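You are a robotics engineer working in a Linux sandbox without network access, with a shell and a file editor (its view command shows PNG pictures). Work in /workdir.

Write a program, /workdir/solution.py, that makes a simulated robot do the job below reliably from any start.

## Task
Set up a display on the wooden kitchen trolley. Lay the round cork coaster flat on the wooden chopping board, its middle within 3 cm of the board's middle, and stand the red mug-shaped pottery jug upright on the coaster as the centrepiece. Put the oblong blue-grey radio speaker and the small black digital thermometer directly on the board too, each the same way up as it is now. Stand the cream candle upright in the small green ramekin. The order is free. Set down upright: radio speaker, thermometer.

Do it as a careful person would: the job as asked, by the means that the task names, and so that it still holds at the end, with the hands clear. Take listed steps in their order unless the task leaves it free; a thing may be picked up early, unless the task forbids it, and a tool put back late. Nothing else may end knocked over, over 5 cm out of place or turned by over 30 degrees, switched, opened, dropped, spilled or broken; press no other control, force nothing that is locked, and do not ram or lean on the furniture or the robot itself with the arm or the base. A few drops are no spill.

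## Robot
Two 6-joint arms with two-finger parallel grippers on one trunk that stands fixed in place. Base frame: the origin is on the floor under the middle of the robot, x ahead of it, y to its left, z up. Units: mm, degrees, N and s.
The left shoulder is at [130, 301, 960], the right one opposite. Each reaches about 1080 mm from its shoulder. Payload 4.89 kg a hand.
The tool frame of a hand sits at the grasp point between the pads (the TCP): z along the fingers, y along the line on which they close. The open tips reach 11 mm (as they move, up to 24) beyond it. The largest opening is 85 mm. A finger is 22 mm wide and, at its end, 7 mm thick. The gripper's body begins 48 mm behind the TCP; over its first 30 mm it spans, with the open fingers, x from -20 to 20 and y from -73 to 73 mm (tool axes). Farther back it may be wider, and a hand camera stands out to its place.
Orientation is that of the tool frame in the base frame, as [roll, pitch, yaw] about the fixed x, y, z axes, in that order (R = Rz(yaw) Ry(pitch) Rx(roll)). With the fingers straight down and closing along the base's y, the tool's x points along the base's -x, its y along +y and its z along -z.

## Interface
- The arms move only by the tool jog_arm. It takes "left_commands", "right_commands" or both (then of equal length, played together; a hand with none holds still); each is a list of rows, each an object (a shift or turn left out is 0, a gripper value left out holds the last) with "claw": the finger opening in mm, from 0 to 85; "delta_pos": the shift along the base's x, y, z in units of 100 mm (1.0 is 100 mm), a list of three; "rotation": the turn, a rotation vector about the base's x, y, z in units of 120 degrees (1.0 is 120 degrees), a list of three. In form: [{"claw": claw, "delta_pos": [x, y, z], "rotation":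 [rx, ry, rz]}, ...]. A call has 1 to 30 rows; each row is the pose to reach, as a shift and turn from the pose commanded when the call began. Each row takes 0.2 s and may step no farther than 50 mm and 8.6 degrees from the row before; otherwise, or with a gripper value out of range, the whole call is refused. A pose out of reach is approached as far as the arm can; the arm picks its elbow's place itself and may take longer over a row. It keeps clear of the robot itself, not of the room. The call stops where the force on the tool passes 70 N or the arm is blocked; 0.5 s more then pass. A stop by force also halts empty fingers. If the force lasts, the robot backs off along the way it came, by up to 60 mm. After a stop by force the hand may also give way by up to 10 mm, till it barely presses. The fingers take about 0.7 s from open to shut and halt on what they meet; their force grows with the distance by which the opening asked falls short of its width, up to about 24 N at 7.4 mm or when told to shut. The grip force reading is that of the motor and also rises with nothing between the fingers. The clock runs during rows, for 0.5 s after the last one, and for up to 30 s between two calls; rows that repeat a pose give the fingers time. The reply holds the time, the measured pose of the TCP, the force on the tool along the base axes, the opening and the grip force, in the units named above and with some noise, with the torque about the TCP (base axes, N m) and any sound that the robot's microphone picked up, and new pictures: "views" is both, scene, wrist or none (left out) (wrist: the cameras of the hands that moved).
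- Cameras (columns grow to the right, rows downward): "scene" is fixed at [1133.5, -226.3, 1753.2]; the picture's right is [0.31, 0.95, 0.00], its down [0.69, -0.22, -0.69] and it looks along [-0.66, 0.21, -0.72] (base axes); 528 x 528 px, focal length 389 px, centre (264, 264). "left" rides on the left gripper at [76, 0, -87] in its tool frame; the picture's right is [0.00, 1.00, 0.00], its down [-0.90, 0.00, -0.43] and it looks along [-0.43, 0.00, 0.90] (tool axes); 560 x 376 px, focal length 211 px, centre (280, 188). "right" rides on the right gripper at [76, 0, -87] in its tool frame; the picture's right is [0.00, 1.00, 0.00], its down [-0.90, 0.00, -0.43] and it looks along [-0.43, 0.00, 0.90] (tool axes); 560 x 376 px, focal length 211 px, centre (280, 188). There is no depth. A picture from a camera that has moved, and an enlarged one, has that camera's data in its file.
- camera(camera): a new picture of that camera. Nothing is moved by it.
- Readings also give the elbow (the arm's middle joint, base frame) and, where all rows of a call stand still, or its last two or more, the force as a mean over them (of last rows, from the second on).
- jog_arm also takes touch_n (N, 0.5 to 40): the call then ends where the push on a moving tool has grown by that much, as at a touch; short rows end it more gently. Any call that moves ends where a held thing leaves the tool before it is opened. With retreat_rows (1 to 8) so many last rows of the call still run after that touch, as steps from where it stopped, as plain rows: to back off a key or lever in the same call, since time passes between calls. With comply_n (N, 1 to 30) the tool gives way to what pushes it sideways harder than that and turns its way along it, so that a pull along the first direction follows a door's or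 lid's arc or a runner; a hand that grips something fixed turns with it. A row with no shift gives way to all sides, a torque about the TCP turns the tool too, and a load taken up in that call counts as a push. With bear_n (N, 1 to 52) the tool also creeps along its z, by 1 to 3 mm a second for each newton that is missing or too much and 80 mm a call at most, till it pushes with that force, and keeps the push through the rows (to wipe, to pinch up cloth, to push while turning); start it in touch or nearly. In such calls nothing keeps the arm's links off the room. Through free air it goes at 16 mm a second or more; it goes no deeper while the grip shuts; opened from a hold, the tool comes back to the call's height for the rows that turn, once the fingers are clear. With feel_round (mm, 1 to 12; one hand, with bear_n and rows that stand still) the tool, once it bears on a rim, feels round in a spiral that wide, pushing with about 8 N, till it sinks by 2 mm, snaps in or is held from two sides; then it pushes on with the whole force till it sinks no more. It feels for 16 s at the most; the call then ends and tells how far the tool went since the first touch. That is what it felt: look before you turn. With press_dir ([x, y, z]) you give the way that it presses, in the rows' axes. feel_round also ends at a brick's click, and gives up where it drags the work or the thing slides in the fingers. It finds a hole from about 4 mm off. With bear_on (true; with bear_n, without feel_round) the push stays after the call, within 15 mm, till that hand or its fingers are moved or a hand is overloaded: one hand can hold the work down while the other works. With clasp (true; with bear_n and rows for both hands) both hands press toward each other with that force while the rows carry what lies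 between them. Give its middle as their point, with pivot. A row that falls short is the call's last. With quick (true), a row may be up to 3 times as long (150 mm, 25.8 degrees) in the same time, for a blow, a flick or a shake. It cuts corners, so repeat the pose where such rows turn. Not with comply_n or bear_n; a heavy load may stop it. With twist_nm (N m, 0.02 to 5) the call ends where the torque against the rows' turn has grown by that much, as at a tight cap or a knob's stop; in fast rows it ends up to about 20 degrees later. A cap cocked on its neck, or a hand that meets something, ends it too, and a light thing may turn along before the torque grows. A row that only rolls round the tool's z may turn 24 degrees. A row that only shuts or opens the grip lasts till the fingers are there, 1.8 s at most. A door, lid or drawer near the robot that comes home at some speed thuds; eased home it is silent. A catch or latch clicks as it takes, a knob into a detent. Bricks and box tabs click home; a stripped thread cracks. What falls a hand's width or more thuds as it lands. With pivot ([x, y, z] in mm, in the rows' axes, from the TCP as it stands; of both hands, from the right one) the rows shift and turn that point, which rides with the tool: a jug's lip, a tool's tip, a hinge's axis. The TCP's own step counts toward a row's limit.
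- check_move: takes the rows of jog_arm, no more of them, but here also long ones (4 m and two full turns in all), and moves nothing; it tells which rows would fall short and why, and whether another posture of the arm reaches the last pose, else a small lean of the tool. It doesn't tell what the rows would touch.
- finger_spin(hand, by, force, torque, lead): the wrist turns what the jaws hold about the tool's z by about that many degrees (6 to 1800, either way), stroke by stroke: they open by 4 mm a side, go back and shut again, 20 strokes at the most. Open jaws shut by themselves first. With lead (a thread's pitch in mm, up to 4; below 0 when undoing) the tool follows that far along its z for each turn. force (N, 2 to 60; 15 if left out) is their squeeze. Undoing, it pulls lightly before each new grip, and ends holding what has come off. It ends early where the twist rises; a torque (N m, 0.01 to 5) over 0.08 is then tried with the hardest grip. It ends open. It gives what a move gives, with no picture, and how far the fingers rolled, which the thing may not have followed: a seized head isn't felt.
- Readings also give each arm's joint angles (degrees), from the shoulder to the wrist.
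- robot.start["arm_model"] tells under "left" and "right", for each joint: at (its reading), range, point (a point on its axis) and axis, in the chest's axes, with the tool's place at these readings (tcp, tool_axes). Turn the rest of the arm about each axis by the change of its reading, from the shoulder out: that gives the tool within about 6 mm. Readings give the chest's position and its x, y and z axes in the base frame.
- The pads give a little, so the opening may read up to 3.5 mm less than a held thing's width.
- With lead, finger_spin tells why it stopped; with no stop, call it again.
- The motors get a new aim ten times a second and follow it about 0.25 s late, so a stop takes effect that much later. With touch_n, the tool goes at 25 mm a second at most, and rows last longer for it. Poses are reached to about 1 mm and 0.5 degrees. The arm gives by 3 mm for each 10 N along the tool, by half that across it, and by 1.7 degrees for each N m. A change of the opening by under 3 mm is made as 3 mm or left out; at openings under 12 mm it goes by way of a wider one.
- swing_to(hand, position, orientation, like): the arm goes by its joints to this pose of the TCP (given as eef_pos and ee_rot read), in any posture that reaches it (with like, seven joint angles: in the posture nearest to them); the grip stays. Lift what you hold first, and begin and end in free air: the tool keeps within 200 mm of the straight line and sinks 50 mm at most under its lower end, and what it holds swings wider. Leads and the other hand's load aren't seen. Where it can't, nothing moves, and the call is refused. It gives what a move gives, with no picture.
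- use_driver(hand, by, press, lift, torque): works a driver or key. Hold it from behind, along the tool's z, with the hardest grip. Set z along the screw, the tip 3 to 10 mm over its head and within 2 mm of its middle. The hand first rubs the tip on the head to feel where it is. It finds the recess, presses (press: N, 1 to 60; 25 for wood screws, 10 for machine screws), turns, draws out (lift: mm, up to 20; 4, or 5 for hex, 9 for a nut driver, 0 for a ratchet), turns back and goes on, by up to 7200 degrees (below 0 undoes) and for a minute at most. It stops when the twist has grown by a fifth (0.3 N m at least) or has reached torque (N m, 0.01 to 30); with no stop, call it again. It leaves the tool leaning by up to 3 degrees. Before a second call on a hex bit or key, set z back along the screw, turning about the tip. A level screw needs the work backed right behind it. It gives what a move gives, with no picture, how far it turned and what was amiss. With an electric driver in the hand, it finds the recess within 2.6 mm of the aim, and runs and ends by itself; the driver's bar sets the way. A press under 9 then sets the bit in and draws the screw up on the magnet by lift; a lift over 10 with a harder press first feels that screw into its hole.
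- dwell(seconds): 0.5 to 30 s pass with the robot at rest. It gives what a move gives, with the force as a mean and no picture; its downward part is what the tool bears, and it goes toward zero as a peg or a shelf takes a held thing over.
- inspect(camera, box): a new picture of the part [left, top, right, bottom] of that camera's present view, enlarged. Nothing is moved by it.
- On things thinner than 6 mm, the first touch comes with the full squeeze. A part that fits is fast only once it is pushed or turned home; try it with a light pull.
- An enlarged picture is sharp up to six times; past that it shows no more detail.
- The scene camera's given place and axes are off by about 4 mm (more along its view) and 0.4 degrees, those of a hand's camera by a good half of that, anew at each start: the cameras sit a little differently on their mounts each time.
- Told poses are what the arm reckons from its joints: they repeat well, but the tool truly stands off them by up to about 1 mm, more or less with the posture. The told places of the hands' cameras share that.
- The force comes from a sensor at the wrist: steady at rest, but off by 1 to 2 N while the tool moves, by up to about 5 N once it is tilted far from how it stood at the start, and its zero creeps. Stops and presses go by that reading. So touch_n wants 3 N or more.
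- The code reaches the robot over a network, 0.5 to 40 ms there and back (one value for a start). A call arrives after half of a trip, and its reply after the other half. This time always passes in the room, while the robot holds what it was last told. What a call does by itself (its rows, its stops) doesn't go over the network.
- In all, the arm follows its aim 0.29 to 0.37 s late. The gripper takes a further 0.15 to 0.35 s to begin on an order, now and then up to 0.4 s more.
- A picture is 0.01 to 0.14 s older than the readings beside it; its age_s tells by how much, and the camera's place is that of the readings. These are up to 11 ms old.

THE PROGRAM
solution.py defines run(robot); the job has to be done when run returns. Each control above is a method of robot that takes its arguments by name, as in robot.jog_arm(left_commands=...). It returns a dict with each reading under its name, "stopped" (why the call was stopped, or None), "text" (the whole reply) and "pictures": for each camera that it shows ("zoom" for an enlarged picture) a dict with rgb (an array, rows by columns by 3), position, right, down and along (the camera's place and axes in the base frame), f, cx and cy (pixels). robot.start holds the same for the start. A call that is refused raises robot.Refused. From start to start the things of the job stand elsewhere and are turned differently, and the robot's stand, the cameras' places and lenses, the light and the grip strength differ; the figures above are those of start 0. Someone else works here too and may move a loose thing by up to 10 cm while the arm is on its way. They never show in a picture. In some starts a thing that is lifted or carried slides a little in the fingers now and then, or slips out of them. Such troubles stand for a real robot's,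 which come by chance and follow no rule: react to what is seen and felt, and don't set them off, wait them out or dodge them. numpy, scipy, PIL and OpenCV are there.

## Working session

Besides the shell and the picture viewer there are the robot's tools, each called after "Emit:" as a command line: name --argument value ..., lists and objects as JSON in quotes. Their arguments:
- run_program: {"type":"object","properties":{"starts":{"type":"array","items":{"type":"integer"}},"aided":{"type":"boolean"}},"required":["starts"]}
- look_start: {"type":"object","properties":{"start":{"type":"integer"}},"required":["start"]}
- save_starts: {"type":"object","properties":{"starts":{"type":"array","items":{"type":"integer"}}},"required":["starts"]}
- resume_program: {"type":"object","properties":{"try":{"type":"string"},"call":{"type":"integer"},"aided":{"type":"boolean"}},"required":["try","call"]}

Start 0 reads:
clock: 0.0
left_eef_pos: [481.5, 511.9, 1208.5]
left_ee_rot: [-180.0, 0.0, -179.9]
left_wrist_force: [0.0, 0.0, 0.0]
left_wrist_torque: [0.0, 0.0, 0.0]
left_finger_gap: 85.2
left_gripper_force: 0.1
left_joint angles: [-30.4, -10.2, 0.0, 89.6, 79.4, 90.0, -30.4]
left_elbow: [-2.1, 375.9, 1378.0]
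right_eef_pos: [441.4, -458.2, 1195.5]
right_ee_rot: [-180.0, 0.0, -179.9]
right_wrist_force: [0.0, 0.0, 0.0]
right_wrist_torque: [0.0, 0.0, 0.0]
right_finger_gap: 85.2
right_gripper_force: 0.1
right_joint angles: [-26.2, -17.3, 0.0, 96.7, 79.5, 90.0, -26.3]
right_elbow: [-50.1, -358.1, 1366.0]
chest position: [-0.0, -0.1, 959.9]
chest axes: [[1.0, 0.0, 0.0], [0.0, 1.0, 0.0], [0.0, 0.0, 1.0]]
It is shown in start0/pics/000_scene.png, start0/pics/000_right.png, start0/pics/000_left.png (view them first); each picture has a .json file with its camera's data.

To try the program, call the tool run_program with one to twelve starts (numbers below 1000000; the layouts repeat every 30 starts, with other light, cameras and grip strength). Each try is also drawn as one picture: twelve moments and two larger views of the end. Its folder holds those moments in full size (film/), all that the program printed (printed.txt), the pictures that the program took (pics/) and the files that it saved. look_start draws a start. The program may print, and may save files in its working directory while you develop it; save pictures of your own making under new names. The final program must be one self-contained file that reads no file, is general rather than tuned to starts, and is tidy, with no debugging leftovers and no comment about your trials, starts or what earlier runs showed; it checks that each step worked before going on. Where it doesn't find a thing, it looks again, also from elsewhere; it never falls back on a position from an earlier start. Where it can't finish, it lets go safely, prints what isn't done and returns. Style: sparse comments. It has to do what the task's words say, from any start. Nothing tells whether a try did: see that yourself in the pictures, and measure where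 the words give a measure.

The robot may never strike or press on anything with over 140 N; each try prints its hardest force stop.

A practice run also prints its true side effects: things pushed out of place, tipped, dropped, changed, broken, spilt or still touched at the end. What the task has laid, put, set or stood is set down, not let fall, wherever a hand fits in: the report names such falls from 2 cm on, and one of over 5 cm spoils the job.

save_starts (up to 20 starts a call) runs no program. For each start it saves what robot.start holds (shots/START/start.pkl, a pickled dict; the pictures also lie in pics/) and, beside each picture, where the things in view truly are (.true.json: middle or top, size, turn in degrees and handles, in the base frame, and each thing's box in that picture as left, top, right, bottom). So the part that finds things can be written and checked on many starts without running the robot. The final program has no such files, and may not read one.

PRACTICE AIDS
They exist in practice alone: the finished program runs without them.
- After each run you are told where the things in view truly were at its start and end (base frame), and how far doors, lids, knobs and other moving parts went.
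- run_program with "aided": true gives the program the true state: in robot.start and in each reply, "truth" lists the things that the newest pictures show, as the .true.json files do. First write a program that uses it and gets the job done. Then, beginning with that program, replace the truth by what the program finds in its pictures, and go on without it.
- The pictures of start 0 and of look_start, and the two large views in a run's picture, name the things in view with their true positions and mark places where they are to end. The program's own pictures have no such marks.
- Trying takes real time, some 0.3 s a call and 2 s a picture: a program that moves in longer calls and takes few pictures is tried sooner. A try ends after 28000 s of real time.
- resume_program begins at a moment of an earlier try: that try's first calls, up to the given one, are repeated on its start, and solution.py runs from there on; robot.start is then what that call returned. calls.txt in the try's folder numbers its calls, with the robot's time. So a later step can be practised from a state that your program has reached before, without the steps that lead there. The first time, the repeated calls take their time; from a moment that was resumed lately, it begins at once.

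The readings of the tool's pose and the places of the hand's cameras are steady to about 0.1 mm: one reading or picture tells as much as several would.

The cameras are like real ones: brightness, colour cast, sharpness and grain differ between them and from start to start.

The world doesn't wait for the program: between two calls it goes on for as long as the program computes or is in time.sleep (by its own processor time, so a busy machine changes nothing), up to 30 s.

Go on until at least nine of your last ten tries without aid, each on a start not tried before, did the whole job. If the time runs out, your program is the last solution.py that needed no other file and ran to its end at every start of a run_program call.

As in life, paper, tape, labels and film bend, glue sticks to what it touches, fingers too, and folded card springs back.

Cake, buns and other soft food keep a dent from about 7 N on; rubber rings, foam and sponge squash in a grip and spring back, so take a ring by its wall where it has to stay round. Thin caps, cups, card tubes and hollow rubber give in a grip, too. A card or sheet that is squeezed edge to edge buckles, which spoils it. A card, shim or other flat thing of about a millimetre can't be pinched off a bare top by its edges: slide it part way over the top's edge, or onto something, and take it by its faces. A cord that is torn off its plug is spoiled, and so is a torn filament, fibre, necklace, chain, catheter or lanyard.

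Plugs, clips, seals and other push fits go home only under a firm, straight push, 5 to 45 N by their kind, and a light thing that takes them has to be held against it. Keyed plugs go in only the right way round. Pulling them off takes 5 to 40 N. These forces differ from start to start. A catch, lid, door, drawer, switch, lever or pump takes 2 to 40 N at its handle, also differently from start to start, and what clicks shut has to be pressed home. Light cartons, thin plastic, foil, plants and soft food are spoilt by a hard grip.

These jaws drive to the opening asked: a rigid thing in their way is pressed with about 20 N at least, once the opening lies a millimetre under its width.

```bash
cd /workdir; ls -laR . | head -50; nproc; free -g; python3 -c "import cv2, scipy, numpy; print(cv2.__version__, scipy.__version__, numpy.__version__)"; pip list 2>/dev/null
```

```text
.:
total 16
drwxr-xr-x  4 agent agent 4096 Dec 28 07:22 .
drwxr-xr-x 22 root  root  4096 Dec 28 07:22 ..
drwxr-xr-x  2 agent agent 4096 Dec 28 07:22 pics
drwxr-xr-x  3 agent agent 4096 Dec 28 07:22 start0

./pics:
total 8
drwxr-xr-x 2 agent agent 4096 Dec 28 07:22 .
drwxr-xr-x 4 agent agent 4096 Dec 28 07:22 ..

./start0:
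total 12
drwxr-xr-x 3 agent agent 4096 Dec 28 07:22 .
drwxr-xr-x 4 agent agent 4096 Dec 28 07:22 ..
drwxr-xr-x 2 agent agent 4096 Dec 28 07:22 pics

./start0/pics:
total 1088
drwxr-xr-x 2 agent agent   4096 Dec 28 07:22 .
drwxr-xr-x 3 agent agent   4096 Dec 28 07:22 ..
-rw-r--r-- 1 agent agent    193 Jan  1  1970 000_left.json
-rw-r--r-- 1 agent agent 363424 Jan  1  1970 000_left.png
-rw-r--r-- 1 agent agent    195 Jan  1  1970 000_right.json
-rw-r--r-- 1 agent agent 279864 Jan  1  1970 000_right.png
-rw-r--r-- 1 agent agent    196 Jan  1  1970 000_scene.json
-rw-r--r-- 1 agent agent 442562 Jan  1  1970 000_scene.png
2
               total        used        free      shared  buff/cache   available
Mem:               3           0           3           0           0           3
Swap:              0           0           0
4.12.0 1.16.1 2.3.5
```

View /workdir/start0/pics/000_scene.png

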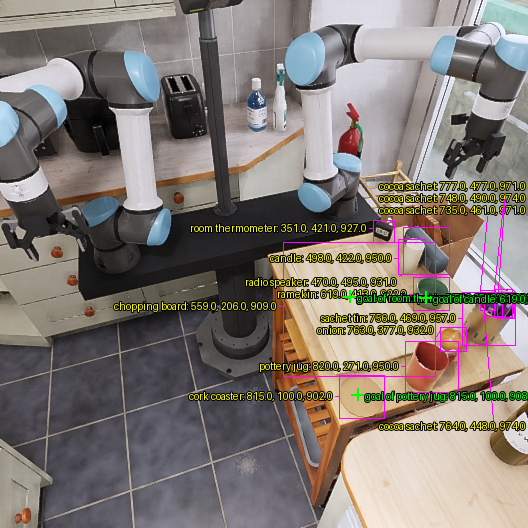

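View /workdir/start0/pics/000_right.png

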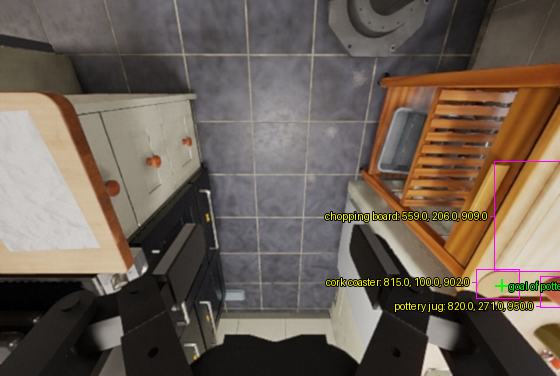

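View /workdir/start0/pics/000_left.png

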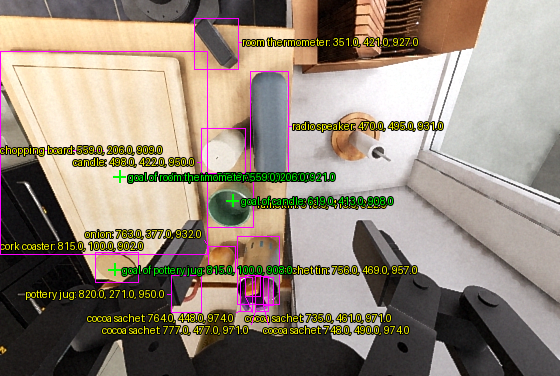

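Emit:
save_starts --starts '[0,1,2,3,4,5,6,7,8,9,10,11,12,13,14,15,16,17,18,19]'

```text
shots/0: start.pkl, pics/000_scene.true.json, pics/000_right.true.json, pics/000_left.true.json
shots/1: start.pkl, pics/000_scene.true.json, pics/000_right.true.json, pics/000_left.true.json
shots/2: start.pkl, pics/000_scene.true.json, pics/000_right.true.json, pics/000_left.true.json
shots/3: start.pkl, pics/000_scene.true.json, pics/000_right.true.json, pics/000_left.true.json
shots/4: start.pkl, pics/000_scene.true.json, pics/000_right.true.json, pics/000_left.true.json
shots/5: start.pkl, pics/000_scene.true.json, pics/000_right.true.json, pics/000_left.true.json
shots/6: start.pkl, pics/000_scene.true.json, pics/000_right.true.json, pics/000_left.true.json
shots/7: start.pkl, pics/000_scene.true.json, pics/000_right.true.json, pics/000_left.true.json
shots/8: start.pkl, pics/000_scene.true.json, pics/000_right.true.json, pics/000_left.true.json
shots/9: start.pkl, pics/000_scene.true.json, pics/000_right.true.json, pics/000_left.true.json
shots/10: start.pkl, pics/000_scene.true.json, pics/000_right.true.json, pics/000_left.true.json
shots/11: start.pkl, pics/000_scene.true.json, pics/000_right.true.json, pics/000_left.true.json
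shots/12: start.pkl, pics/000_scene.true.json, pics/000_right.true.json, pics/000_left.true.json
shots/13: start.pkl, pics/000_scene.true.json, pics/000_right.true.json, pics/000_left.true.json
shots/14: start.pkl, pics/000_scene.true.json, pics/000_right.true.json, pics/000_left.true.json
shots/15: start.pkl, pics/000_scene.true.json, pics/000_right.true.json, pics/000_left.true.json
shots/16: start.pkl, pics/000_scene.true.json, pics/000_right.true.json, pics/000_left.true.json
shots/17: start.pkl, pics/000_scene.true.json, pics/000_right.true.json, pics/000_left.true.json
shots/18: start.pkl, pics/000_scene.true.json, pics/000_right.true.json, pics/000_left.true.json
shots/19: start.pkl, pics/000_scene.true.json, pics/000_right.true.json, pics/000_left.true.json
```

```bash
cd /workdir; cat start0/pics/*.json; ls -R shots | head -40; python3 -V; python3 -m pip list 2>/dev/null; which gcc g++ cc; python3 -c "import torch" ; python3 -c "import sklearn"; python3 -c "import matplotlib"
```

```text
{"position": [407.0, 510.1, 1296.2], "right": [-0.002, 1.0, -0.0002], "down": [0.9025, 0.0019, 0.4305], "along": [0.4305, 0.0007, -0.9025], "f": 211.2, "cx": 280.0, "cy": 188.0, "age_s": 0.092}{"position": [366.6, -458.3, 1283.8], "right": [-0.0037, 1.0, -0.0006], "down": [0.9021, 0.0036, 0.4314], "along": [0.4314, 0.0011, -0.9022], "f": 211.2, "cx": 280.0, "cy": 188.0, "age_s": 0.077}{"position": [1133.5, -226.3, 1753.2], "right": [0.3097, 0.9508, 0.0], "down": [0.685, -0.2231, -0.6936], "along": [-0.6595, 0.2148, -0.7204], "f": 388.9, "cx": 264.0, "cy": 264.0, "age_s": 0.096}shots:
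0
1
10
11
12
13
14
15
16
17
18
19
2
3
4
5
6
7
8
9

shots/0:
pics
start.pkl

shots/0/pics:
000_left.json
000_left.png
000_left.true.json
000_right.json
000_right.png
000_right.true.json
000_scene.json
000_scene.png
000_scene.true.json

shots/1:
pics
start.pkl
Python 3.13.15which: no gcc in (/usr/local/sbin:/usr/local/bin:/usr/sbin:/usr/bin:/sbin:/bin)
which: no g++ in (/usr/local/sbin:/usr/local/bin:/usr/sbin:/usr/bin:/sbin:/bin)
which: no cc in (/usr/local/sbin:/usr/local/bin:/usr/sbin:/usr/bin:/sbin:/bin)
Traceback (most recent call last):
  File "<string>", line 1, in <module>
    import torch
ModuleNotFoundError: No module named 'torch'
Traceback (most recent call last):
  File "<string>", line 1, in <module>
    import sklearn
ModuleNotFoundError: No module named 'sklearn'
Traceback (most recent call last):
  File "<string>", line 1, in <module>
    import matplotlib
ModuleNotFoundError: No module named 'matplotlib'
```

Emit:
save_starts --starts '[20,21,22,23,24,25,26,27,28,29,30,31,32,33,34,35,36,37,38,39]'

```text
shots/20: start.pkl, pics/000_scene.true.json, pics/000_right.true.json, pics/000_left.true.json
shots/21: start.pkl, pics/000_scene.true.json, pics/000_right.true.json, pics/000_left.true.json
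shots/22: start.pkl, pics/000_scene.true.json, pics/000_right.true.json, pics/000_left.true.json
shots/23: start.pkl, pics/000_scene.true.json, pics/000_right.true.json, pics/000_left.true.json
shots/24: start.pkl, pics/000_scene.true.json, pics/000_right.true.json, pics/000_left.true.json
shots/25: start.pkl, pics/000_scene.true.json, pics/000_right.true.json, pics/000_left.true.json
shots/26: start.pkl, pics/000_scene.true.json, pics/000_right.true.json, pics/000_left.true.json
shots/27: start.pkl, pics/000_scene.true.json, pics/000_right.true.json, pics/000_left.true.json
shots/28: start.pkl, pics/000_scene.true.json, pics/000_right.true.json, pics/000_left.true.json
shots/29: start.pkl, pics/000_scene.true.json, pics/000_right.true.json, pics/000_left.true.json
shots/30: start.pkl, pics/000_scene.true.json, pics/000_right.true.json, pics/000_left.true.json
shots/31: start.pkl, pics/000_scene.true.json, pics/000_right.true.json, pics/000_left.true.json
shots/32: start.pkl, pics/000_scene.true.json, pics/000_right.true.json, pics/000_left.true.json
shots/33: start.pkl, pics/000_scene.true.json, pics/000_right.true.json, pics/000_left.true.json
shots/34: start.pkl, pics/000_scene.true.json, pics/000_right.true.json, pics/000_left.true.json
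shots/35: start.pkl, pics/000_scene.true.json, pics/000_right.true.json, pics/000_left.true.json
shots/36: start.pkl, pics/000_scene.true.json, pics/000_right.true.json, pics/000_left.true.json
shots/37: start.pkl, pics/000_scene.true.json, pics/000_right.true.json, pics/000_left.true.json
shots/38: start.pkl, pics/000_scene.true.json, pics/000_right.true.json, pics/000_left.true.json
shots/39: start.pkl, pics/000_scene.true.json, pics/000_right.true.json, pics/000_left.true.json
```

```bash
cd /workdir; cat shots/0/pics/000_scene.true.json; echo; python3 -c "
import pickle
s=pickle.load(open('shots/0/start.pkl','rb'))
for k,v in s.items():
    if k=='pictures':
        for c,p in v.items(): print(c,{a:(b if a!='rgb' else b.shape) for a,b in p.items()})
    else: print(k,repr(v))
"
```

```text
{"time_s": 0.0, "things": [{"name": "cork coaster", "centre": [815.0, 100.0, 902.0], "size": [100.0, 100.0, 5.0], "yaw": 0.0, "tilt": 0, "foot_top_z": [900.0, 905.0], "box": [339, 375, 384, 418]}, {"name": "chopping board", "centre": [559.0, 206.0, 909.0], "size": [400.0, 274.0, 18.0], "yaw": -2.0, "tilt": 0, "foot_top_z": [900.0, 918.0], "box": [283, 242, 435, 376]}, {"name": "pottery jug", "centre": [820.0, 271.0, 950.0], "size": [114.0, 72.0, 100.0], "yaw": 90.0, "tilt": 0, "foot_top_z": [900.0, 1000.0], "handles": [[820.0, 320.0, 958.0]], "box": [405, 341, 458, 392]}, {"name": "radio speaker", "centre": [470.0, 495.0, 931.0], "size": [170.0, 56.0, 62.0], "yaw": 0.0, "tilt": 0, "foot_top_z": [900.0, 962.0], "box": [403, 227, 449, 274]}, {"name": "room thermometer", "centre": [351.0, 421.0, 927.0], "size": [56.0, 22.0, 55.0], "yaw": 36.0, "tilt": 0, "foot_top_z": [900.0, 955.0], "box": [373, 220, 394, 242]}, {"name": "candle", "centre": [498.0, 422.0, 950.0], "size": [50.0, 50.0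, 100.0], "yaw": -170.0, "tilt": 0, "foot_top_z": [900.0, 1000.0], "box": [398, 239, 425, 274]}, {"name": "ramekin", "centre": [619.0, 413.0, 922.0], "size": [86.0, 82.0, 44.0], "yaw": 4.0, "tilt": 0, "foot_top_z": [900.0, 944.0], "box": [413, 277, 449, 310]}, {"name": "cocoa sachet", "centre": [735.0, 461.0, 971.0], "size": [24.0, 10.0, 135.0], "yaw": -69.0, "tilt": 0, "foot_top_z": [904.0, 1039.0], "box": [480, 290, 495, 310]}, {"name": "cocoa sachet", "centre": [748.0, 490.0, 974.0], "size": [24.0, 10.0, 141.0], "yaw": -159.0, "tilt": 0, "foot_top_z": [904.0, 1045.0], "box": [494, 289, 512, 317]}, {"name": "cocoa sachet", "centre": [764.0, 448.0, 974.0], "size": [24.0, 10.0, 141.0], "yaw": 21.0, "tilt": 0, "foot_top_z": [904.0, 1045.0], "box": [484, 299, 502, 316]}, {"name": "cocoa sachet", "centre": [777.0, 477.0, 971.0], "size": [24.0, 10.0, 135.0], "yaw": 111.0, "tilt": 0, "foot_top_z": [904.0, 1039.0], "box": [497, 302, 514, 318]}, {"name": "sachet tin", "centre": [756.0, 469.0, 957.0], "size": [80.0, 80.0, 115.0], "yaw": -2.0, "tilt": 0, "foot_top_z": [900.0, 1015.0], "box": [462, 292, 515, 345]}, {"name": "onion", "centre": [763.0, 377.0, 932.0], "size": [62.0, 62.0, 64.0], "yaw": 0.0, "tilt": 0, "foot_top_z": [900.0, 964.0], "box": [440, 327, 466, 351]}]}
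stopped None
text 'clock: 0.0\nleft_eef_pos: [481.5, 511.9, 1208.5]\nleft_ee_rot: [-180.0, 0.0, -179.9]\nleft_wrist_force: [0.0, 0.0, 0.0]\nleft_wrist_torque: [0.0, 0.0, 0.0]\nleft_finger_gap: 85.2\nleft_gripper_force: 0.1\nleft_joint angles: [-30.4, -10.2, 0.0, 89.6, 79.4, 90.0, -30.4]\nleft_elbow: [-2.1, 375.9, 1378.0]\nright_eef_pos: [441.4, -458.2, 1195.5]\nright_ee_rot: [-180.0, 0.0, -179.9]\nright_wrist_force: [0.0, 0.0, 0.0]\nright_wrist_torque: [0.0, 0.0, 0.0]\nright_finger_gap: 85.2\nright_gripper_force: 0.1\nright_joint angles: [-26.2, -17.3, 0.0, 96.7, 79.5, 90.0, -26.3]\nright_elbow: [-50.1, -358.1, 1366.0]\nchest position: [-0.0, -0.1, 959.9]\nchest axes: [[1.0, 0.0, 0.0], [0.0, 1.0, 0.0], [0.0, 0.0, 1.0]]'
clock 0.0
left_eef_pos [481.5, 511.9, 1208.5]
left_ee_rot [-180.0, 0.0, -179.9]
left_wrist_force [0.0, 0.0, 0.0]
left_wrist_torque [0.0, 0.0, 0.0]
left_finger_gap 85.2
left_gripper_force 0.1
left_joint angles [-30.4, -10.2, 0.0, 89.6, 79.4, 90.0, -30.4]
left_elbow [-2.1, 375.9, 1378.0]
right_eef_pos [441.4, -458.2, 1195.5]
right_ee_rot [-180.0, 0.0, -179.9]
right_wrist_force [0.0, 0.0, 0.0]
right_wrist_torque [0.0, 0.0, 0.0]
right_finger_gap 85.2
right_gripper_force 0.1
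right_joint angles [-26.2, -17.3, 0.0, 96.7, 79.5, 90.0, -26.3]
right_elbow [-50.1, -358.1, 1366.0]
chest position [-0.0, -0.1, 959.9]
chest axes [[1.0, 0.0, 0.0], [0.0, 1.0, 0.0], [0.0, 0.0, 1.0]]
scene {'position': array([1133.5, -226.3, 1753.2]), 'right': array([0.3097, 0.9508, 0.    ]), 'down': array([ 0.685 , -0.2231, -0.6936]), 'along': array([-0.6595,  0.2148, -0.7204]), 'f': 388.9, 'cx': 264.0, 'cy': 264.0, 'age_s': 0.096, 'rgb': (528, 528, 3)}
right {'position': array([ 366.6, -458.3, 1283.8]), 'right': array([-3.7e-03,  1.0e+00, -6.0e-04]), 'down': array([0.9021, 0.0036, 0.4314]), 'along': array([ 0.4314,  0.0011, -0.9022]), 'f': 211.2, 'cx': 280.0, 'cy': 188.0, 'age_s': 0.077, 'rgb': (376, 560, 3)}
left {'position': array([ 407. ,  510.1, 1296.2]), 'right': array([-2.e-03,  1.e+00, -2.e-04]), 'down': array([0.9025, 0.0019, 0.4305]), 'along': array([ 4.305e-01,  7.000e-04, -9.025e-01]), 'f': 211.2, 'cx': 280.0, 'cy': 188.0, 'age_s': 0.092, 'rgb': (376, 560, 3)}
arm_model {'left': {'at': [-30.42, -10.22, 0.0, 89.6, 79.38, 90.01, -30.36], 'range': [[-170.0, 170.0], [-95.0, 112.0], [0.0, 0.0], [2.0, 164.0], [-66.0, 273.0], [-170.0, 170.0], [-175.0, 175.0]], 'point': [[60.0, 420.0, 0.0], [129.9, 301.0, 0.0], [129.9, 301.0, 0.0], [-1.5, 375.8, 418.3], [330.8, 570.8, 490.5], [395.1, 461.3, 490.5], [481.3, 512.0, 390.5]], 'axis': [[0.0, 0.0, -1.0], [-0.5063, 0.8624, 0.0], [0.0, 0.0, 0.0], [-0.5063, 0.8624, 0.0], [0.5063, -0.8624, 0.0], [0.8624, 0.5063, 0.0], [0.0001, -0.0002, 1.0]], 'slides': [False, False, False, False, False, False, False], 'tcp': [481.3, 512.0, 248.5], 'tool_axes': [[-1.0, -0.0009, 0.0001], [-0.0009, 1.0, 0.0002], [-0.0001, 0.0002, -1.0]]}, 'right': {'at': [-26.18, -17.31, 0.0, 96.74, 79.49, 89.98, -26.33], 'range': [[-170.0, 170.0], [-95.0, 112.0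], [0.0, 0.0], [2.0, 164.0], [-66.0, 273.0], [-170.0, 170.0], [-175.0, 175.0]], 'point': [[60.0, -420.0, 0.0], [120.9, -296.2, 0.0], [120.9, -296.2, 0.0], [-50.4, -358.0, 405.8], [295.5, -527.9, 477.6], [351.5, -414.0, 477.6], [441.3, -458.1, 377.7]], 'axis': [[0.0, 0.0, 1.0], [0.4411, 0.8974, 0.0], [0.0, 0.0, 0.0], [0.4411, 0.8974, 0.0], [-0.4411, -0.8974, 0.0], [-0.8974, 0.4411, -0.0008], [0.0009, -0.0001, -1.0]], 'slides': [False, False, False, False, False, False, False], 'tcp': [441.5, -458.1, 235.6], 'tool_axes': [[-1.0, -0.0026, -0.0009], [-0.0026, 1.0, -0.0001], [0.0009, -0.0001, -1.0]]}}
```

```bash
cd /workdir; mkdir -p tools out; cat > tools/sheet.py <<'E'
import sys,pickle,cv2,numpy as np
cam=sys.argv[1]; ids=[int(a) for a in sys.argv[4:]]; cols=int(sys.argv[3])
ims=[]
for i in ids:
    s=pickle.load(open(f'shots/{i}/start.pkl','rb'))
    im=s['pictures'][cam]['rgb'][:,:,::-1].copy()
    cv2.putText(im,str(i),(5,25),0,0.9,(0,255,255),2)
    ims.append(im)
while len(ims)%cols: ims.append(ims[0]*0)
cv2.imwrite(sys.argv[2],np.vstack([np.hstack(ims[i:i+cols]) for i in range(0,len(ims),cols)]))
E
python3 tools/sheet.py scene out/s0.png 3 0 1 2 3 4 5 6 7 8
python3 tools/sheet.py scene out/s1.png 3 9 10 11 12 13 14 15 16 17
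python3 tools/sheet.py scene out/s2.png 3 18 19 20 21 22 23 24 25 26
python3 tools/sheet.py scene out/s3.png 3 27 28 29 30 31 32 33 34 35
python3 - <<'E'
import json,pickle
for i in range(40):
    th={}
    for c in ('scene','left','right'):
        for t in json.load(open(f'shots/{i}/pics/000_{c}.true.json'))['things']:
            th[(t['name'],tuple(t['centre']))]=t
    s=pickle.load(open(f'shots/{i}/start.pkl','rb'))
    print('==',i,s['left_eef_pos'],s['right_eef_pos'],s['chest position'],s['pictures']['scene']['position'],s['pictures']['scene']['f'],s['pictures']['left']['f'])
    if i<32:
      for t in th.values():
        if t['name']!='cocoa sachet': print('   ',t['name'],[int(x) for x in t['centre']],[int(x) for x in t['size']],int(t['yaw']),t['tilt'] or '',t.get('handles',''))
E
```

```text
== 0 [481.5, 511.9, 1208.5] [441.4, -458.2, 1195.5] [-0.0, -0.1, 959.9] [1133.5 -226.3 1753.2] 388.9 211.2
    cork coaster [815, 100, 902] [100, 100, 5] 0  
    chopping board [559, 206, 909] [400, 274, 18] -2  
    pottery jug [820, 271, 950] [114, 72, 100] 90  [[820.0, 320.0, 958.0]]
    radio speaker [470, 495, 931] [170, 56, 62] 0  
    room thermometer [351, 421, 927] [56, 22, 55] 36  
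    candle [498, 422, 950] [50, 50, 100] -170  
    ramekin [619, 413, 922] [86, 82, 44] 4  
    sachet tin [756, 469, 957] [80, 80, 115] -2  
    onion [763, 377, 932] [62, 62, 64] 0  
== 1 [402.1, 448.8, 1240.8] [388.0, 1.6, 1254.3] [0.1, 0.2, 960.1] [ 734.6 -194.2 1736.6] 536.4 211.2
    cork coaster [765, 150, 902] [100, 100, 5] 0  
    chopping board [496, 202, 909] [400, 274, 18] -174  
    pottery jug [770, 321, 950] [114, 72, 100] 90  [[770.0, 370.0, 958.0]]
    radio speaker [420, 545, 931] [170, 56, 62] 0  
    room thermometer [329, 404, 927] [56, 22, 55] 153  
    candle [417, 450, 950] [50, 50, 100] -33  
    ramekin [583, 437, 922] [86, 82, 44] -31  
    sachet tin [706, 519, 957] [80, 80, 115] -2  
    onion [713, 427, 932] [62, 62, 64] 0  
== 2 [330.1, 453.8, 1212.8] [435.7, -439.0, 1209.1] [-0.1, 0.1, 960.1] [1238.5   94.1 1650.9] 374.7 211.2
    cork coaster [765, 150, 902] [100, 100, 5] 0  
    chopping board [509, 256, 909] [400, 274, 18] -2  
    pottery jug [770, 321, 950] [114, 72, 100] 90  [[770.0, 370.0, 958.0]]
    radio speaker [349, 508, 931] [170, 56, 62] 50  
    room thermometer [277, 313, 927] [56, 22, 55] 89  
    candle [502, 463, 950] [50, 50, 100] -97  
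    ramekin [590, 490, 922] [86, 82, 44] 0  
== 3 [527.8, 561.0, 1222.9] [431.5, -467.1, 1189.5] [0.0, -0.1, 960.0] [1012.2 -546.7 1723.5] 418.1 211.2
    cork coaster [815, 100, 902] [100, 100, 5] 0  
    chopping board [559, 206, 909] [400, 274, 18] -2  
    pottery jug [820, 271, 950] [114, 72, 100] 90  [[820.0, 320.0, 958.0]]
    radio speaker [470, 495, 931] [170, 56, 62] 0  
    room thermometer [459, 413, 927] [56, 22, 55] 103  
    candle [520, 400, 950] [50, 50, 100] 0  
    ramekin [630, 464, 922] [86, 82, 44] 71  
    sachet tin [756, 469, 957] [80, 80, 115] -2  
    onion [763, 377, 932] [62, 62, 64] 0  
    wooden spoon [914, 450, 1043] [10, 56, 275] -180 12 
== 4 [459.2, 493.4, 1222.9] [437.0, -443.1, 1198.3] [0.0, 0.0, 960.1] [1188.3  177.1 1811.7] 389.2 211.2
    cork coaster [815, 150, 902] [100, 100, 5] 0  
    chopping board [523, 237, 909] [400, 274, 18] 179  
    pottery jug [811, 291, 950] [114, 72, 100] 69  [[829.0, 336.0, 958.0]]
    radio speaker [470, 545, 931] [170, 56, 62] 0  
    room thermometer [433, 483, 927] [56, 22, 55] -179  
    candle [505, 426, 950] [50, 50, 100] -9  
    ramekin [655, 464, 922] [86, 82, 44] 176  
    sachet tin [756, 519, 957] [80, 80, 115] -2  
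    onion [763, 427, 932] [62, 62, 64] 0  
== 5 [355.9, 433.1, 1157.4] [388.3, -16.1, 1239.2] [0.1, 0.1, 960.0] [ 744.1 -273.6 1714.1] 536.9 211.2
    cork coaster [815, 100, 902] [100, 100, 5] 0  
    chopping board [559, 206, 909] [400, 274, 18] -2  
    pottery jug [820, 271, 950] [114, 72, 100] 90  [[820.0, 320.0, 958.0]]
    radio speaker [470, 495, 931] [170, 56, 62] 0  
    room thermometer [406, 425, 927] [56, 22, 55] 139  
    candle [551, 406, 950] [50, 50, 100] -155  
    ramekin [640, 440, 922] [86, 82, 44] 0  
== 6 [476.1, 433.6, 1232.7] [436.0, -464.7, 1227.5] [-0.0, -0.0, 960.0] [ 703.9 -783.6 1583.5] 588.6 211.2
    cork coaster [815, 100, 902] [100, 100, 5] 0  
    chopping board [559, 206, 909] [400, 274, 18] -2  
    pottery jug [816, 248, 950] [114, 72, 100] 93  [[813.0, 297.0, 958.0]]
    radio speaker [470, 495, 931] [170, 56, 62] 0  
    room thermometer [407, 392, 927] [56, 22, 55] -105  
    candle [471, 394, 950] [50, 50, 100] -91  
    ramekin [622, 436, 922] [86, 82, 44] 85  
    sachet tin [756, 469, 957] [80, 80, 115] -2  
    onion [763, 377, 932] [62, 62, 64] 0  
== 7 [547.9, 528.6, 1189.0] [428.9, -472.2, 1206.2] [0.0, -0.0, 960.2] [ 870.6 -694.8 1672.8] 468.3 211.2
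    cork coaster [815, 100, 902] [100, 100, 5] 0  
    chopping board [546, 178, 909] [400, 274, 18] 180  
    pottery jug [820, 271, 950] [114, 72, 100] 90  [[820.0, 320.0, 958.0]]
    radio speaker [470, 495, 931] [170, 56, 62] 0  
    room thermometer [409, 412, 927] [56, 22, 55] -54  
    candle [541, 362, 950] [50, 50, 100] -105  
    ramekin [626, 478, 922] [86, 82, 44] 119  
    sachet tin [756, 469, 957] [80, 80, 115] -2  
    onion [763, 377, 932] [62, 62, 64] 0  
    wooden spoon [914, 450, 1043] [10, 56, 275] -180 12 
    nylon spoon [935, 485, 1039] [10, 56, 265] 120 11 
    wooden turner [935, 415, 1042] [10, 56, 284] -126 21 
== 8 [425.9, 476.7, 1255.5] [441.4, -458.4, 1194.5] [0.0, 0.1, 960.3] [1078.8   71.3 1866.5] 383.6 211.2
    cork coaster [815, 100, 902] [100, 100, 5] 0  
    chopping board [559, 206, 909] [400, 274, 18] -2  
    pottery jug [820, 271, 950] [114, 72, 100] 90  [[820.0, 320.0, 958.0]]
    radio speaker [470, 495, 931] [170, 56, 62] 0  
    room thermometer [384, 404, 927] [56, 22, 55] 138  
    candle [508, 417, 950] [50, 50, 100] -54  
    ramekin [655, 450, 922] [86, 82, 44] -179  
== 9 [457.6, 425.7, 1204.7] [473.6, 1.9, 1156.9] [-0.1, -0.1, 960.0] [1124.9  -69.1 1573.4] 533.6 211.2
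    cork coaster [792, 106, 902] [100, 100, 5] -104  
    chopping board [492, 156, 909] [400, 274, 18] 175  
    pottery jug [820, 271, 950] [114, 72, 100] 90  [[820.0, 320.0, 958.0]]
    radio speaker [470, 495, 931] [170, 56, 62] 0  
    room thermometer [341, 438, 927] [56, 22, 55] -101  
    candle [463, 404, 950] [50, 50, 100] 104  
    ramekin [618, 424, 922] [86, 82, 44] 171  
    sachet tin [756, 469, 957] [80, 80, 115] -2  
    onion [763, 377, 932] [62, 62, 64] 0  Traceback (most recent call last):
  File "<stdin>", line 11, in <module>
KeyError: 'size'
```

```bash
cd /workdir; python3 - <<'E'
import json,pickle
for i in range(9,40):
    th={}
    for c in ('scene','left','right'):
        for t in json.load(open(f'shots/{i}/pics/000_{c}.true.json'))['things']:
            th[(t['name'],tuple(t.get('centre',())))]=t
    s=pickle.load(open(f'shots/{i}/start.pkl','rb'))
    print('==',i,s['left_eef_pos'],s['right_eef_pos'],s['pictures']['scene']['position'],s['pictures']['scene']['f'],s['pictures']['left']['f'])
    if i<32:
      for t in th.values():
        if 'size' not in t: print('   ',t); continue
        if t['name']!='cocoa sachet': print('   ',t['name'][:14],[int(x) for x in t['centre']],int(t['yaw']),t['tilt'] or '',end=';')
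      print()
E
```

```text
== 9 [457.6, 425.7, 1204.7] [473.6, 1.9, 1156.9] [1124.9  -69.1 1573.4] 533.6 211.2
    cork coaster [792, 106, 902] -104 ;    chopping board [492, 156, 909] 175 ;    pottery jug [820, 271, 950] 90 ;    radio speaker [470, 495, 931] 0 ;    room thermomet [341, 438, 927] -101 ;    candle [463, 404, 950] 104 ;    ramekin [618, 424, 922] 171 ;    sachet tin [756, 469, 957] -2 ;    onion [763, 377, 932] 0 ;    {'name': 'kitchen trolley drawer', 'centre': [590.0, 209.0, 804.0], 'handles': [[583.0, 32.0, 834.0]], 'moves': 'slides', 'axis': [-0.03, -1.0, 0.0], 'now': 0.0, 'shut_open': [0.0, 280.0]}

== 10 [382.7, 409.4, 1249.5] [474.0, 17.5, 1173.5] [1035.  -203.8 1600.2] 548.3 211.2
    cork coaster [815, 100, 902] 0 ;    chopping board [559, 206, 909] -2 ;    pottery jug [820, 271, 950] 90 ;    radio speaker [470, 495, 931] 0 ;    room thermomet [338, 459, 927] -119 ;    candle [456, 401, 950] 32 ;    ramekin [651, 413, 922] 89 ;    {'name': 'kitchen trolley drawer', 'centre': [590.0, 209.0, 804.0], 'handles': [[583.0, 32.0, 834.0]], 'moves': 'slides', 'axis': [-0.03, -1.0, 0.0], 'now': 0.0, 'shut_open': [0.0, 280.0], 'box': [281, 152, 292, 208]}

== 11 [403.8, 472.4, 1219.5] [474.1, -20.2, 1174.3] [1019.  -270.7 1519.3] 568.4 211.2
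    cork coaster [815, 100, 902] 0 ;    chopping board [559, 206, 909] -2 ;    pottery jug [820, 271, 950] 90 ;    radio speaker [470, 495, 931] 0 ;    room thermomet [546, 418, 927] 117 ;    candle [473, 418, 950] 146 ;    ramekin [647, 463, 922] -81 ;    sachet tin [756, 469, 957] -2 ;
== 12 [450.3, 576.8, 1259.8] [432.3, -467.8, 1192.9] [ 910.2 -523.8 1813.3] 432.7 211.2
    cork coaster [815, 100, 902] 0 ;    chopping board [559, 206, 909] -2 ;    pottery jug [820, 271, 950] 90 ;    radio speaker [455, 494, 931] -174 ;    room thermomet [416, 396, 927] 83 ;    candle [543, 406, 950] -3 ;    ramekin [640, 440, 922] 0 ;    sachet tin [756, 469, 957] -2 ;
== 13 [410.1, 438.5, 1251.1] [387.0, 35.4, 1231.7] [1103.4 -516.1 1815.2] 725.3 211.2
    cork coaster [815, 100, 902] 0 ;    chopping board [495, 187, 909] 10 ;    pottery jug [820, 271, 950] 90 ;    radio speaker [470, 495, 931] 0 ;    room thermomet [351, 498, 927] 84 ;    candle [489, 417, 950] 3 ;    ramekin [634, 473, 922] -20 ;
== 14 [509.7, 468.7, 1203.6] [474.2, 18.8, 1176.8] [ 960.7  -64.4 1751.9] 517.8 211.2
    cork coaster [815, 100, 902] 0 ;    chopping board [559, 206, 909] -2 ;    pottery jug [820, 271, 950] 90 ;    radio speaker [470, 495, 931] 0 ;    room thermomet [352, 416, 927] 113 ;    candle [460, 409, 950] 121 ;    ramekin [630, 469, 922] -135 ;    sachet tin [756, 469, 957] -2 ;    onion [763, 377, 932] 0 ;    wooden spoon [914, 450, 1043] -180 12;    {'name': 'kitchen trolley drawer', 'centre': [590.0, 209.0, 804.0], 'handles': [[583.0, 32.0, 834.0]], 'moves': 'slides', 'axis': [-0.03, -1.0, 0.0], 'now': 0.0, 'shut_open': [0.0, 280.0], 'box': [280, 151, 290, 207]}
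    wooden turner [935, 415, 1042] -126 21;
== 15 [403.7, 388.3, 1231.3] [440.1, -450.6, 1184.9] [ 615.8 -700.8 1737. ] 546.4 211.2
    cork coaster [815, 79, 902] 163 ;    chopping board [490, 214, 909] 179 ;    pottery jug [804, 246, 950] 11 ;    radio speaker [470, 495, 931] 0 ;    room thermomet [337, 461, 927] -110 ;    candle [490, 415, 950] 172 ;    ramekin [635, 470, 922] 110 ;
== 16 [496.4, 547.5, 1181.1] [435.2, -444.5, 1222.8] [1048.6 -199.  1882.2] 381.3 211.2
    cork coaster [815, 150, 902] 0 ;    chopping board [559, 256, 909] -2 ;    pottery jug [820, 321, 950] 90 ;    radio speaker [409, 546, 931] 6 ;    room thermomet [551, 454, 927] 169 ;    candle [464, 454, 950] 117 ;    ramekin [642, 471, 922] -4 ;    sachet tin [756, 519, 957] -2 ;    onion [763, 427, 932] 0 ;    wooden spoon [914, 500, 1043] -180 12;
== 17 [376.1, 489.0, 1218.4] [387.6, 10.5, 1241.4] [1108.4   60.7 1671.5] 506.5 211.2
    cork coaster [815, 100, 902] 0 ;    chopping board [559, 206, 909] -2 ;    pottery jug [820, 271, 950] 90 ;    radio speaker [470, 495, 931] 0 ;    room thermomet [399, 413, 927] 113 ;    candle [519, 416, 950] -16 ;    ramekin [628, 450, 922] -123 ;
== 18 [441.8, 499.0, 1197.4] [388.2, 0.2, 1247.6] [1017.4  125.1 1752.2] 492.2 211.2
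    cork coaster [815, 150, 902] 0 ;    chopping board [498, 210, 909] 179 ;    pottery jug [829, 293, 950] 104 ;    radio speaker [470, 545, 931] 0 ;    room thermomet [390, 442, 927] -72 ;    candle [550, 456, 950] -108 ;    ramekin [648, 467, 922] -90 ;    sachet tin [756, 519, 957] -2 ;    onion [763, 427, 932] 0 ;
== 19 [450.4, 539.2, 1247.5] [470.5, 58.8, 1154.0] [ 745.7 -260.1 1744.5] 542.3 211.2
    cork coaster [789, 79, 902] 56 ;    chopping board [483, 195, 909] -4 ;    pottery jug [820, 271, 950] 90 ;    radio speaker [470, 495, 931] 0 ;    room thermomet [344, 482, 927] -74 ;    candle [450, 415, 950] 115 ;    ramekin [633, 491, 922] 2 ;    {'name': 'kitchen trolley drawer', 'centre': [590.0, 209.0, 804.0], 'handles': [[583.0, 32.0, 834.0]], 'moves': 'slides', 'axis': [-0.03, -1.0, 0.0], 'now': 0.0, 'shut_open': [0.0, 280.0], 'box': [263, 156, 269, 214]}
    sachet tin [756, 469, 957] -2 ;
== 20 [547.5, 567.2, 1155.4] [436.2, -440.6, 1206.4] [ 620.5 -794.  1584.4] 724.9 211.2
    cork coaster [815, 150, 902] 0 ;    chopping board [559, 256, 909] -2 ;    pottery jug [820, 321, 950] 90 ;    radio speaker [470, 545, 931] 0 ;    room thermomet [409, 455, 927] 96 ;    candle [520, 450, 950] 0 ;    ramekin [628, 519, 922] -133 ;    sachet tin [756, 519, 957] -2 ;    onion [763, 427, 932] 0 ;    wooden spoon [914, 500, 1043] -180 12;    nylon spoon [935, 535, 1039] 120 11;    wooden turner [935, 465, 1042] -126 21;
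== 21 [512.1, 567.0, 1213.4] [442.7, -450.4, 1203.8] [1183.6  340.8 1725.3] 383.1 211.2
    cork coaster [815, 100, 902] 0 ;    chopping board [559, 206, 909] -2 ;    pottery jug [820, 271, 950] 90 ;    radio speaker [470, 495, 931] 0 ;    room thermomet [349, 451, 927] -91 ;    candle [410, 415, 950] 73 ;    ramekin [654, 487, 922] 179 ;    sachet tin [756, 469, 957] -2 ;    onion [763, 377, 932] 0 ;    wooden spoon [914, 450, 1043] -180 12;
== 22 [438.7, 460.7, 1207.8] [387.8, -2.7, 1231.1] [1225.8  254.8 1566.5] 544.8 211.2
    cork coaster [815, 100, 902] 0 ;    chopping board [526, 151, 909] -4 ;    pottery jug [828, 229, 950] 87 ;    radio speaker [470, 495, 931] 0 ;    room thermomet [387, 337, 927] 21 ;    candle [497, 402, 950] 111 ;    ramekin [629, 443, 922] -105 ;    sachet tin [756, 469, 957] -2 ;    onion [763, 377, 932] 0 ;
== 23 [419.3, 531.4, 1221.1] [472.1, 45.3, 1166.9] [ 903.5 -374.2 1502. ] 589.5 211.2
    cork coaster [815, 100, 902] 0 ;    chopping board [559, 206, 909] -2 ;    pottery jug [820, 271, 950] 90 ;    radio speaker [470, 495, 931] 0 ;    room thermomet [418, 423, 927] 130 ;    candle [520, 400, 950] 0 ;    ramekin [618, 433, 922] -79 ;    {'name': 'kitchen trolley drawer', 'centre': [590.0, 209.0, 804.0], 'handles': [[583.0, 32.0, 834.0]], 'moves': 'slides', 'axis': [-0.03, -1.0, 0.0], 'now': 0.0, 'shut_open': [0.0, 280.0], 'box': [269, 154, 276, 209]}
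    sachet tin [756, 469, 957] -2 ;
== 24 [461.3, 441.3, 1229.2] [438.5, -467.1, 1194.9] [ 782.1 -772.3 1556.5] 524.8 211.2
    cork coaster [815, 100, 902] 0 ;    chopping board [490, 168, 909] 6 ;    pottery jug [820, 271, 950] 90 ;    radio speaker [463, 478, 931] 175 ;    room thermomet [415, 382, 927] -169 ;    candle [490, 396, 950] 163 ;    ramekin [644, 388, 922] 0 ;    sachet tin [756, 469, 957] -2 ;    onion [763, 377, 932] 0 ;
== 25 [339.1, 445.8, 1250.5] [442.6, -433.4, 1181.2] [ 613.8 -759.3 1580.8] 650.4 211.2
    cork coaster [815, 150, 902] 0 ;    chopping board [559, 256, 909] -2 ;    pottery jug [820, 321, 950] 90 ;    radio speaker [403, 556, 931] 177 ;    room thermomet [478, 483, 927] 3 ;    candle [552, 475, 950] -90 ;    ramekin [640, 490, 922] 0 ;
== 26 [450.6, 483.9, 1187.7] [434.3, -440.5, 1201.1] [1091.9  211.5 1855.4] 382.7 211.2
    cork coaster [765, 150, 902] 0 ;    chopping board [509, 256, 909] -2 ;    pottery jug [770, 321, 950] 90 ;    radio speaker [420, 545, 931] 0 ;    room thermomet [294, 455, 927] -45 ;    candle [402, 465, 950] 68 ;    ramekin [582, 532, 922] 17 ;    sachet tin [706, 519, 957] -2 ;    onion [713, 427, 932] 0 ;    wooden spoon [864, 500, 1043] -180 12;    wooden turner [885, 465, 1042] -126 21;
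== 27 [411.1, 514.4, 1245.2] [448.0, -454.8, 1156.8] [ 720.7 -730.1 1650.1] 611.1 211.2
    cork coaster [815, 100, 902] 0 ;    chopping board [559, 206, 909] -2 ;    pottery jug [820, 271, 950] 90 ;    radio speaker [499, 486, 931] -1 ;    room thermomet [392, 417, 927] -141 ;    candle [478, 403, 950] -61 ;    ramekin [640, 440, 922] 0 ;
== 28 [395.6, 447.0, 1256.9] [442.5, -437.5, 1196.6] [ 972.4 -691.  1552.6] 448.2 211.2
    cork coaster [815, 150, 902] 0 ;    chopping board [559, 256, 909] -2 ;    pottery jug [820, 321, 950] 90 ;    radio speaker [479, 545, 931] 1 ;    room thermomet [531, 453, 927] 158 ;    candle [452, 447, 950] -120 ;    ramekin [640, 490, 922] 0 ;
== 29 [404.6, 387.9, 1219.9] [386.4, -23.9, 1260.2] [ 851.4 -445.3 2011. ] 725.3 211.2
    cork coaster [815, 100, 902] 0 ;    chopping board [559, 206, 909] -2 ;    pottery jug [820, 271, 950] 90 ;    radio speaker [470, 495, 931] 0 ;    room thermomet [391, 418, 927] 8 ;    candle [520, 400, 950] 0 ;    ramekin [637, 458, 922] 109 ;
== 30 [410.1, 382.3, 1252.3] [387.7, -22.0, 1235.0] [ 738.2 -357.7 1661.6] 556.3 211.2
    cork coaster [815, 100, 902] 0 ;    chopping board [559, 206, 909] -2 ;    pottery jug [820, 271, 950] 90 ;    radio speaker [470, 495, 931] 0 ;    room thermomet [351, 421, 927] 36 ;    candle [498, 422, 950] -170 ;    ramekin [619, 413, 922] 4 ;
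== 31 [509.8, 567.9, 1155.9] [434.7, -440.8, 1130.7] [1136.9  156.  1782.4] 385.2 211.2
    cork coaster [765, 150, 902] 0 ;    chopping board [496, 202, 909] -174 ;    pottery jug [770, 321, 950] 90 ;    radio speaker [420, 545, 931] 0 ;    room thermomet [329, 404, 927] 153 ;    candle [417, 450, 950] -33 ;    ramekin [583, 437, 922] -31 ;    sachet tin [706, 519, 957] -2 ;    onion [713, 427, 932] 0 ;    wooden spoon [864, 500, 1043] -180 12;    nylon spoon [885, 535, 1039] 120 11;    wooden turner [885, 465, 1042] -126 21;
== 32 [405.0, 523.4, 1179.9] [440.2, -435.0, 1185.8] [1191.4  -23.9 1701.1] 367.5 211.2
== 33 [374.6, 469.9, 1259.3] [385.1, 46.0, 1246.7] [1019.4 -161.8 1624.5] 523.4 211.2
== 34 [468.0, 489.0, 1213.2] [433.3, -445.3, 1169.1] [1118.6 -791.  1919.2] 615.7 211.2
== 35 [520.3, 615.1, 1210.4] [471.3, 51.9, 1176.7] [1058.2  123.4 1741.2] 498.6 211.2
== 36 [456.3, 507.2, 1234.7] [473.4, 19.6, 1163.1] [1156.9  120.9 1636.3] 517.3 211.2
== 37 [459.7, 546.0, 1231.3] [473.8, -11.3, 1176.6] [1074.4   51.  1700.1] 504.8 211.2
== 38 [468.9, 494.1, 1173.9] [440.1, -459.1, 1226.2] [ 909.8 -659.3 1630.3] 437.8 211.2
== 39 [476.5, 481.1, 1152.4] [387.3, 21.1, 1239.8] [1000.3  164.6 1778.3] 478.3 211.2
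```

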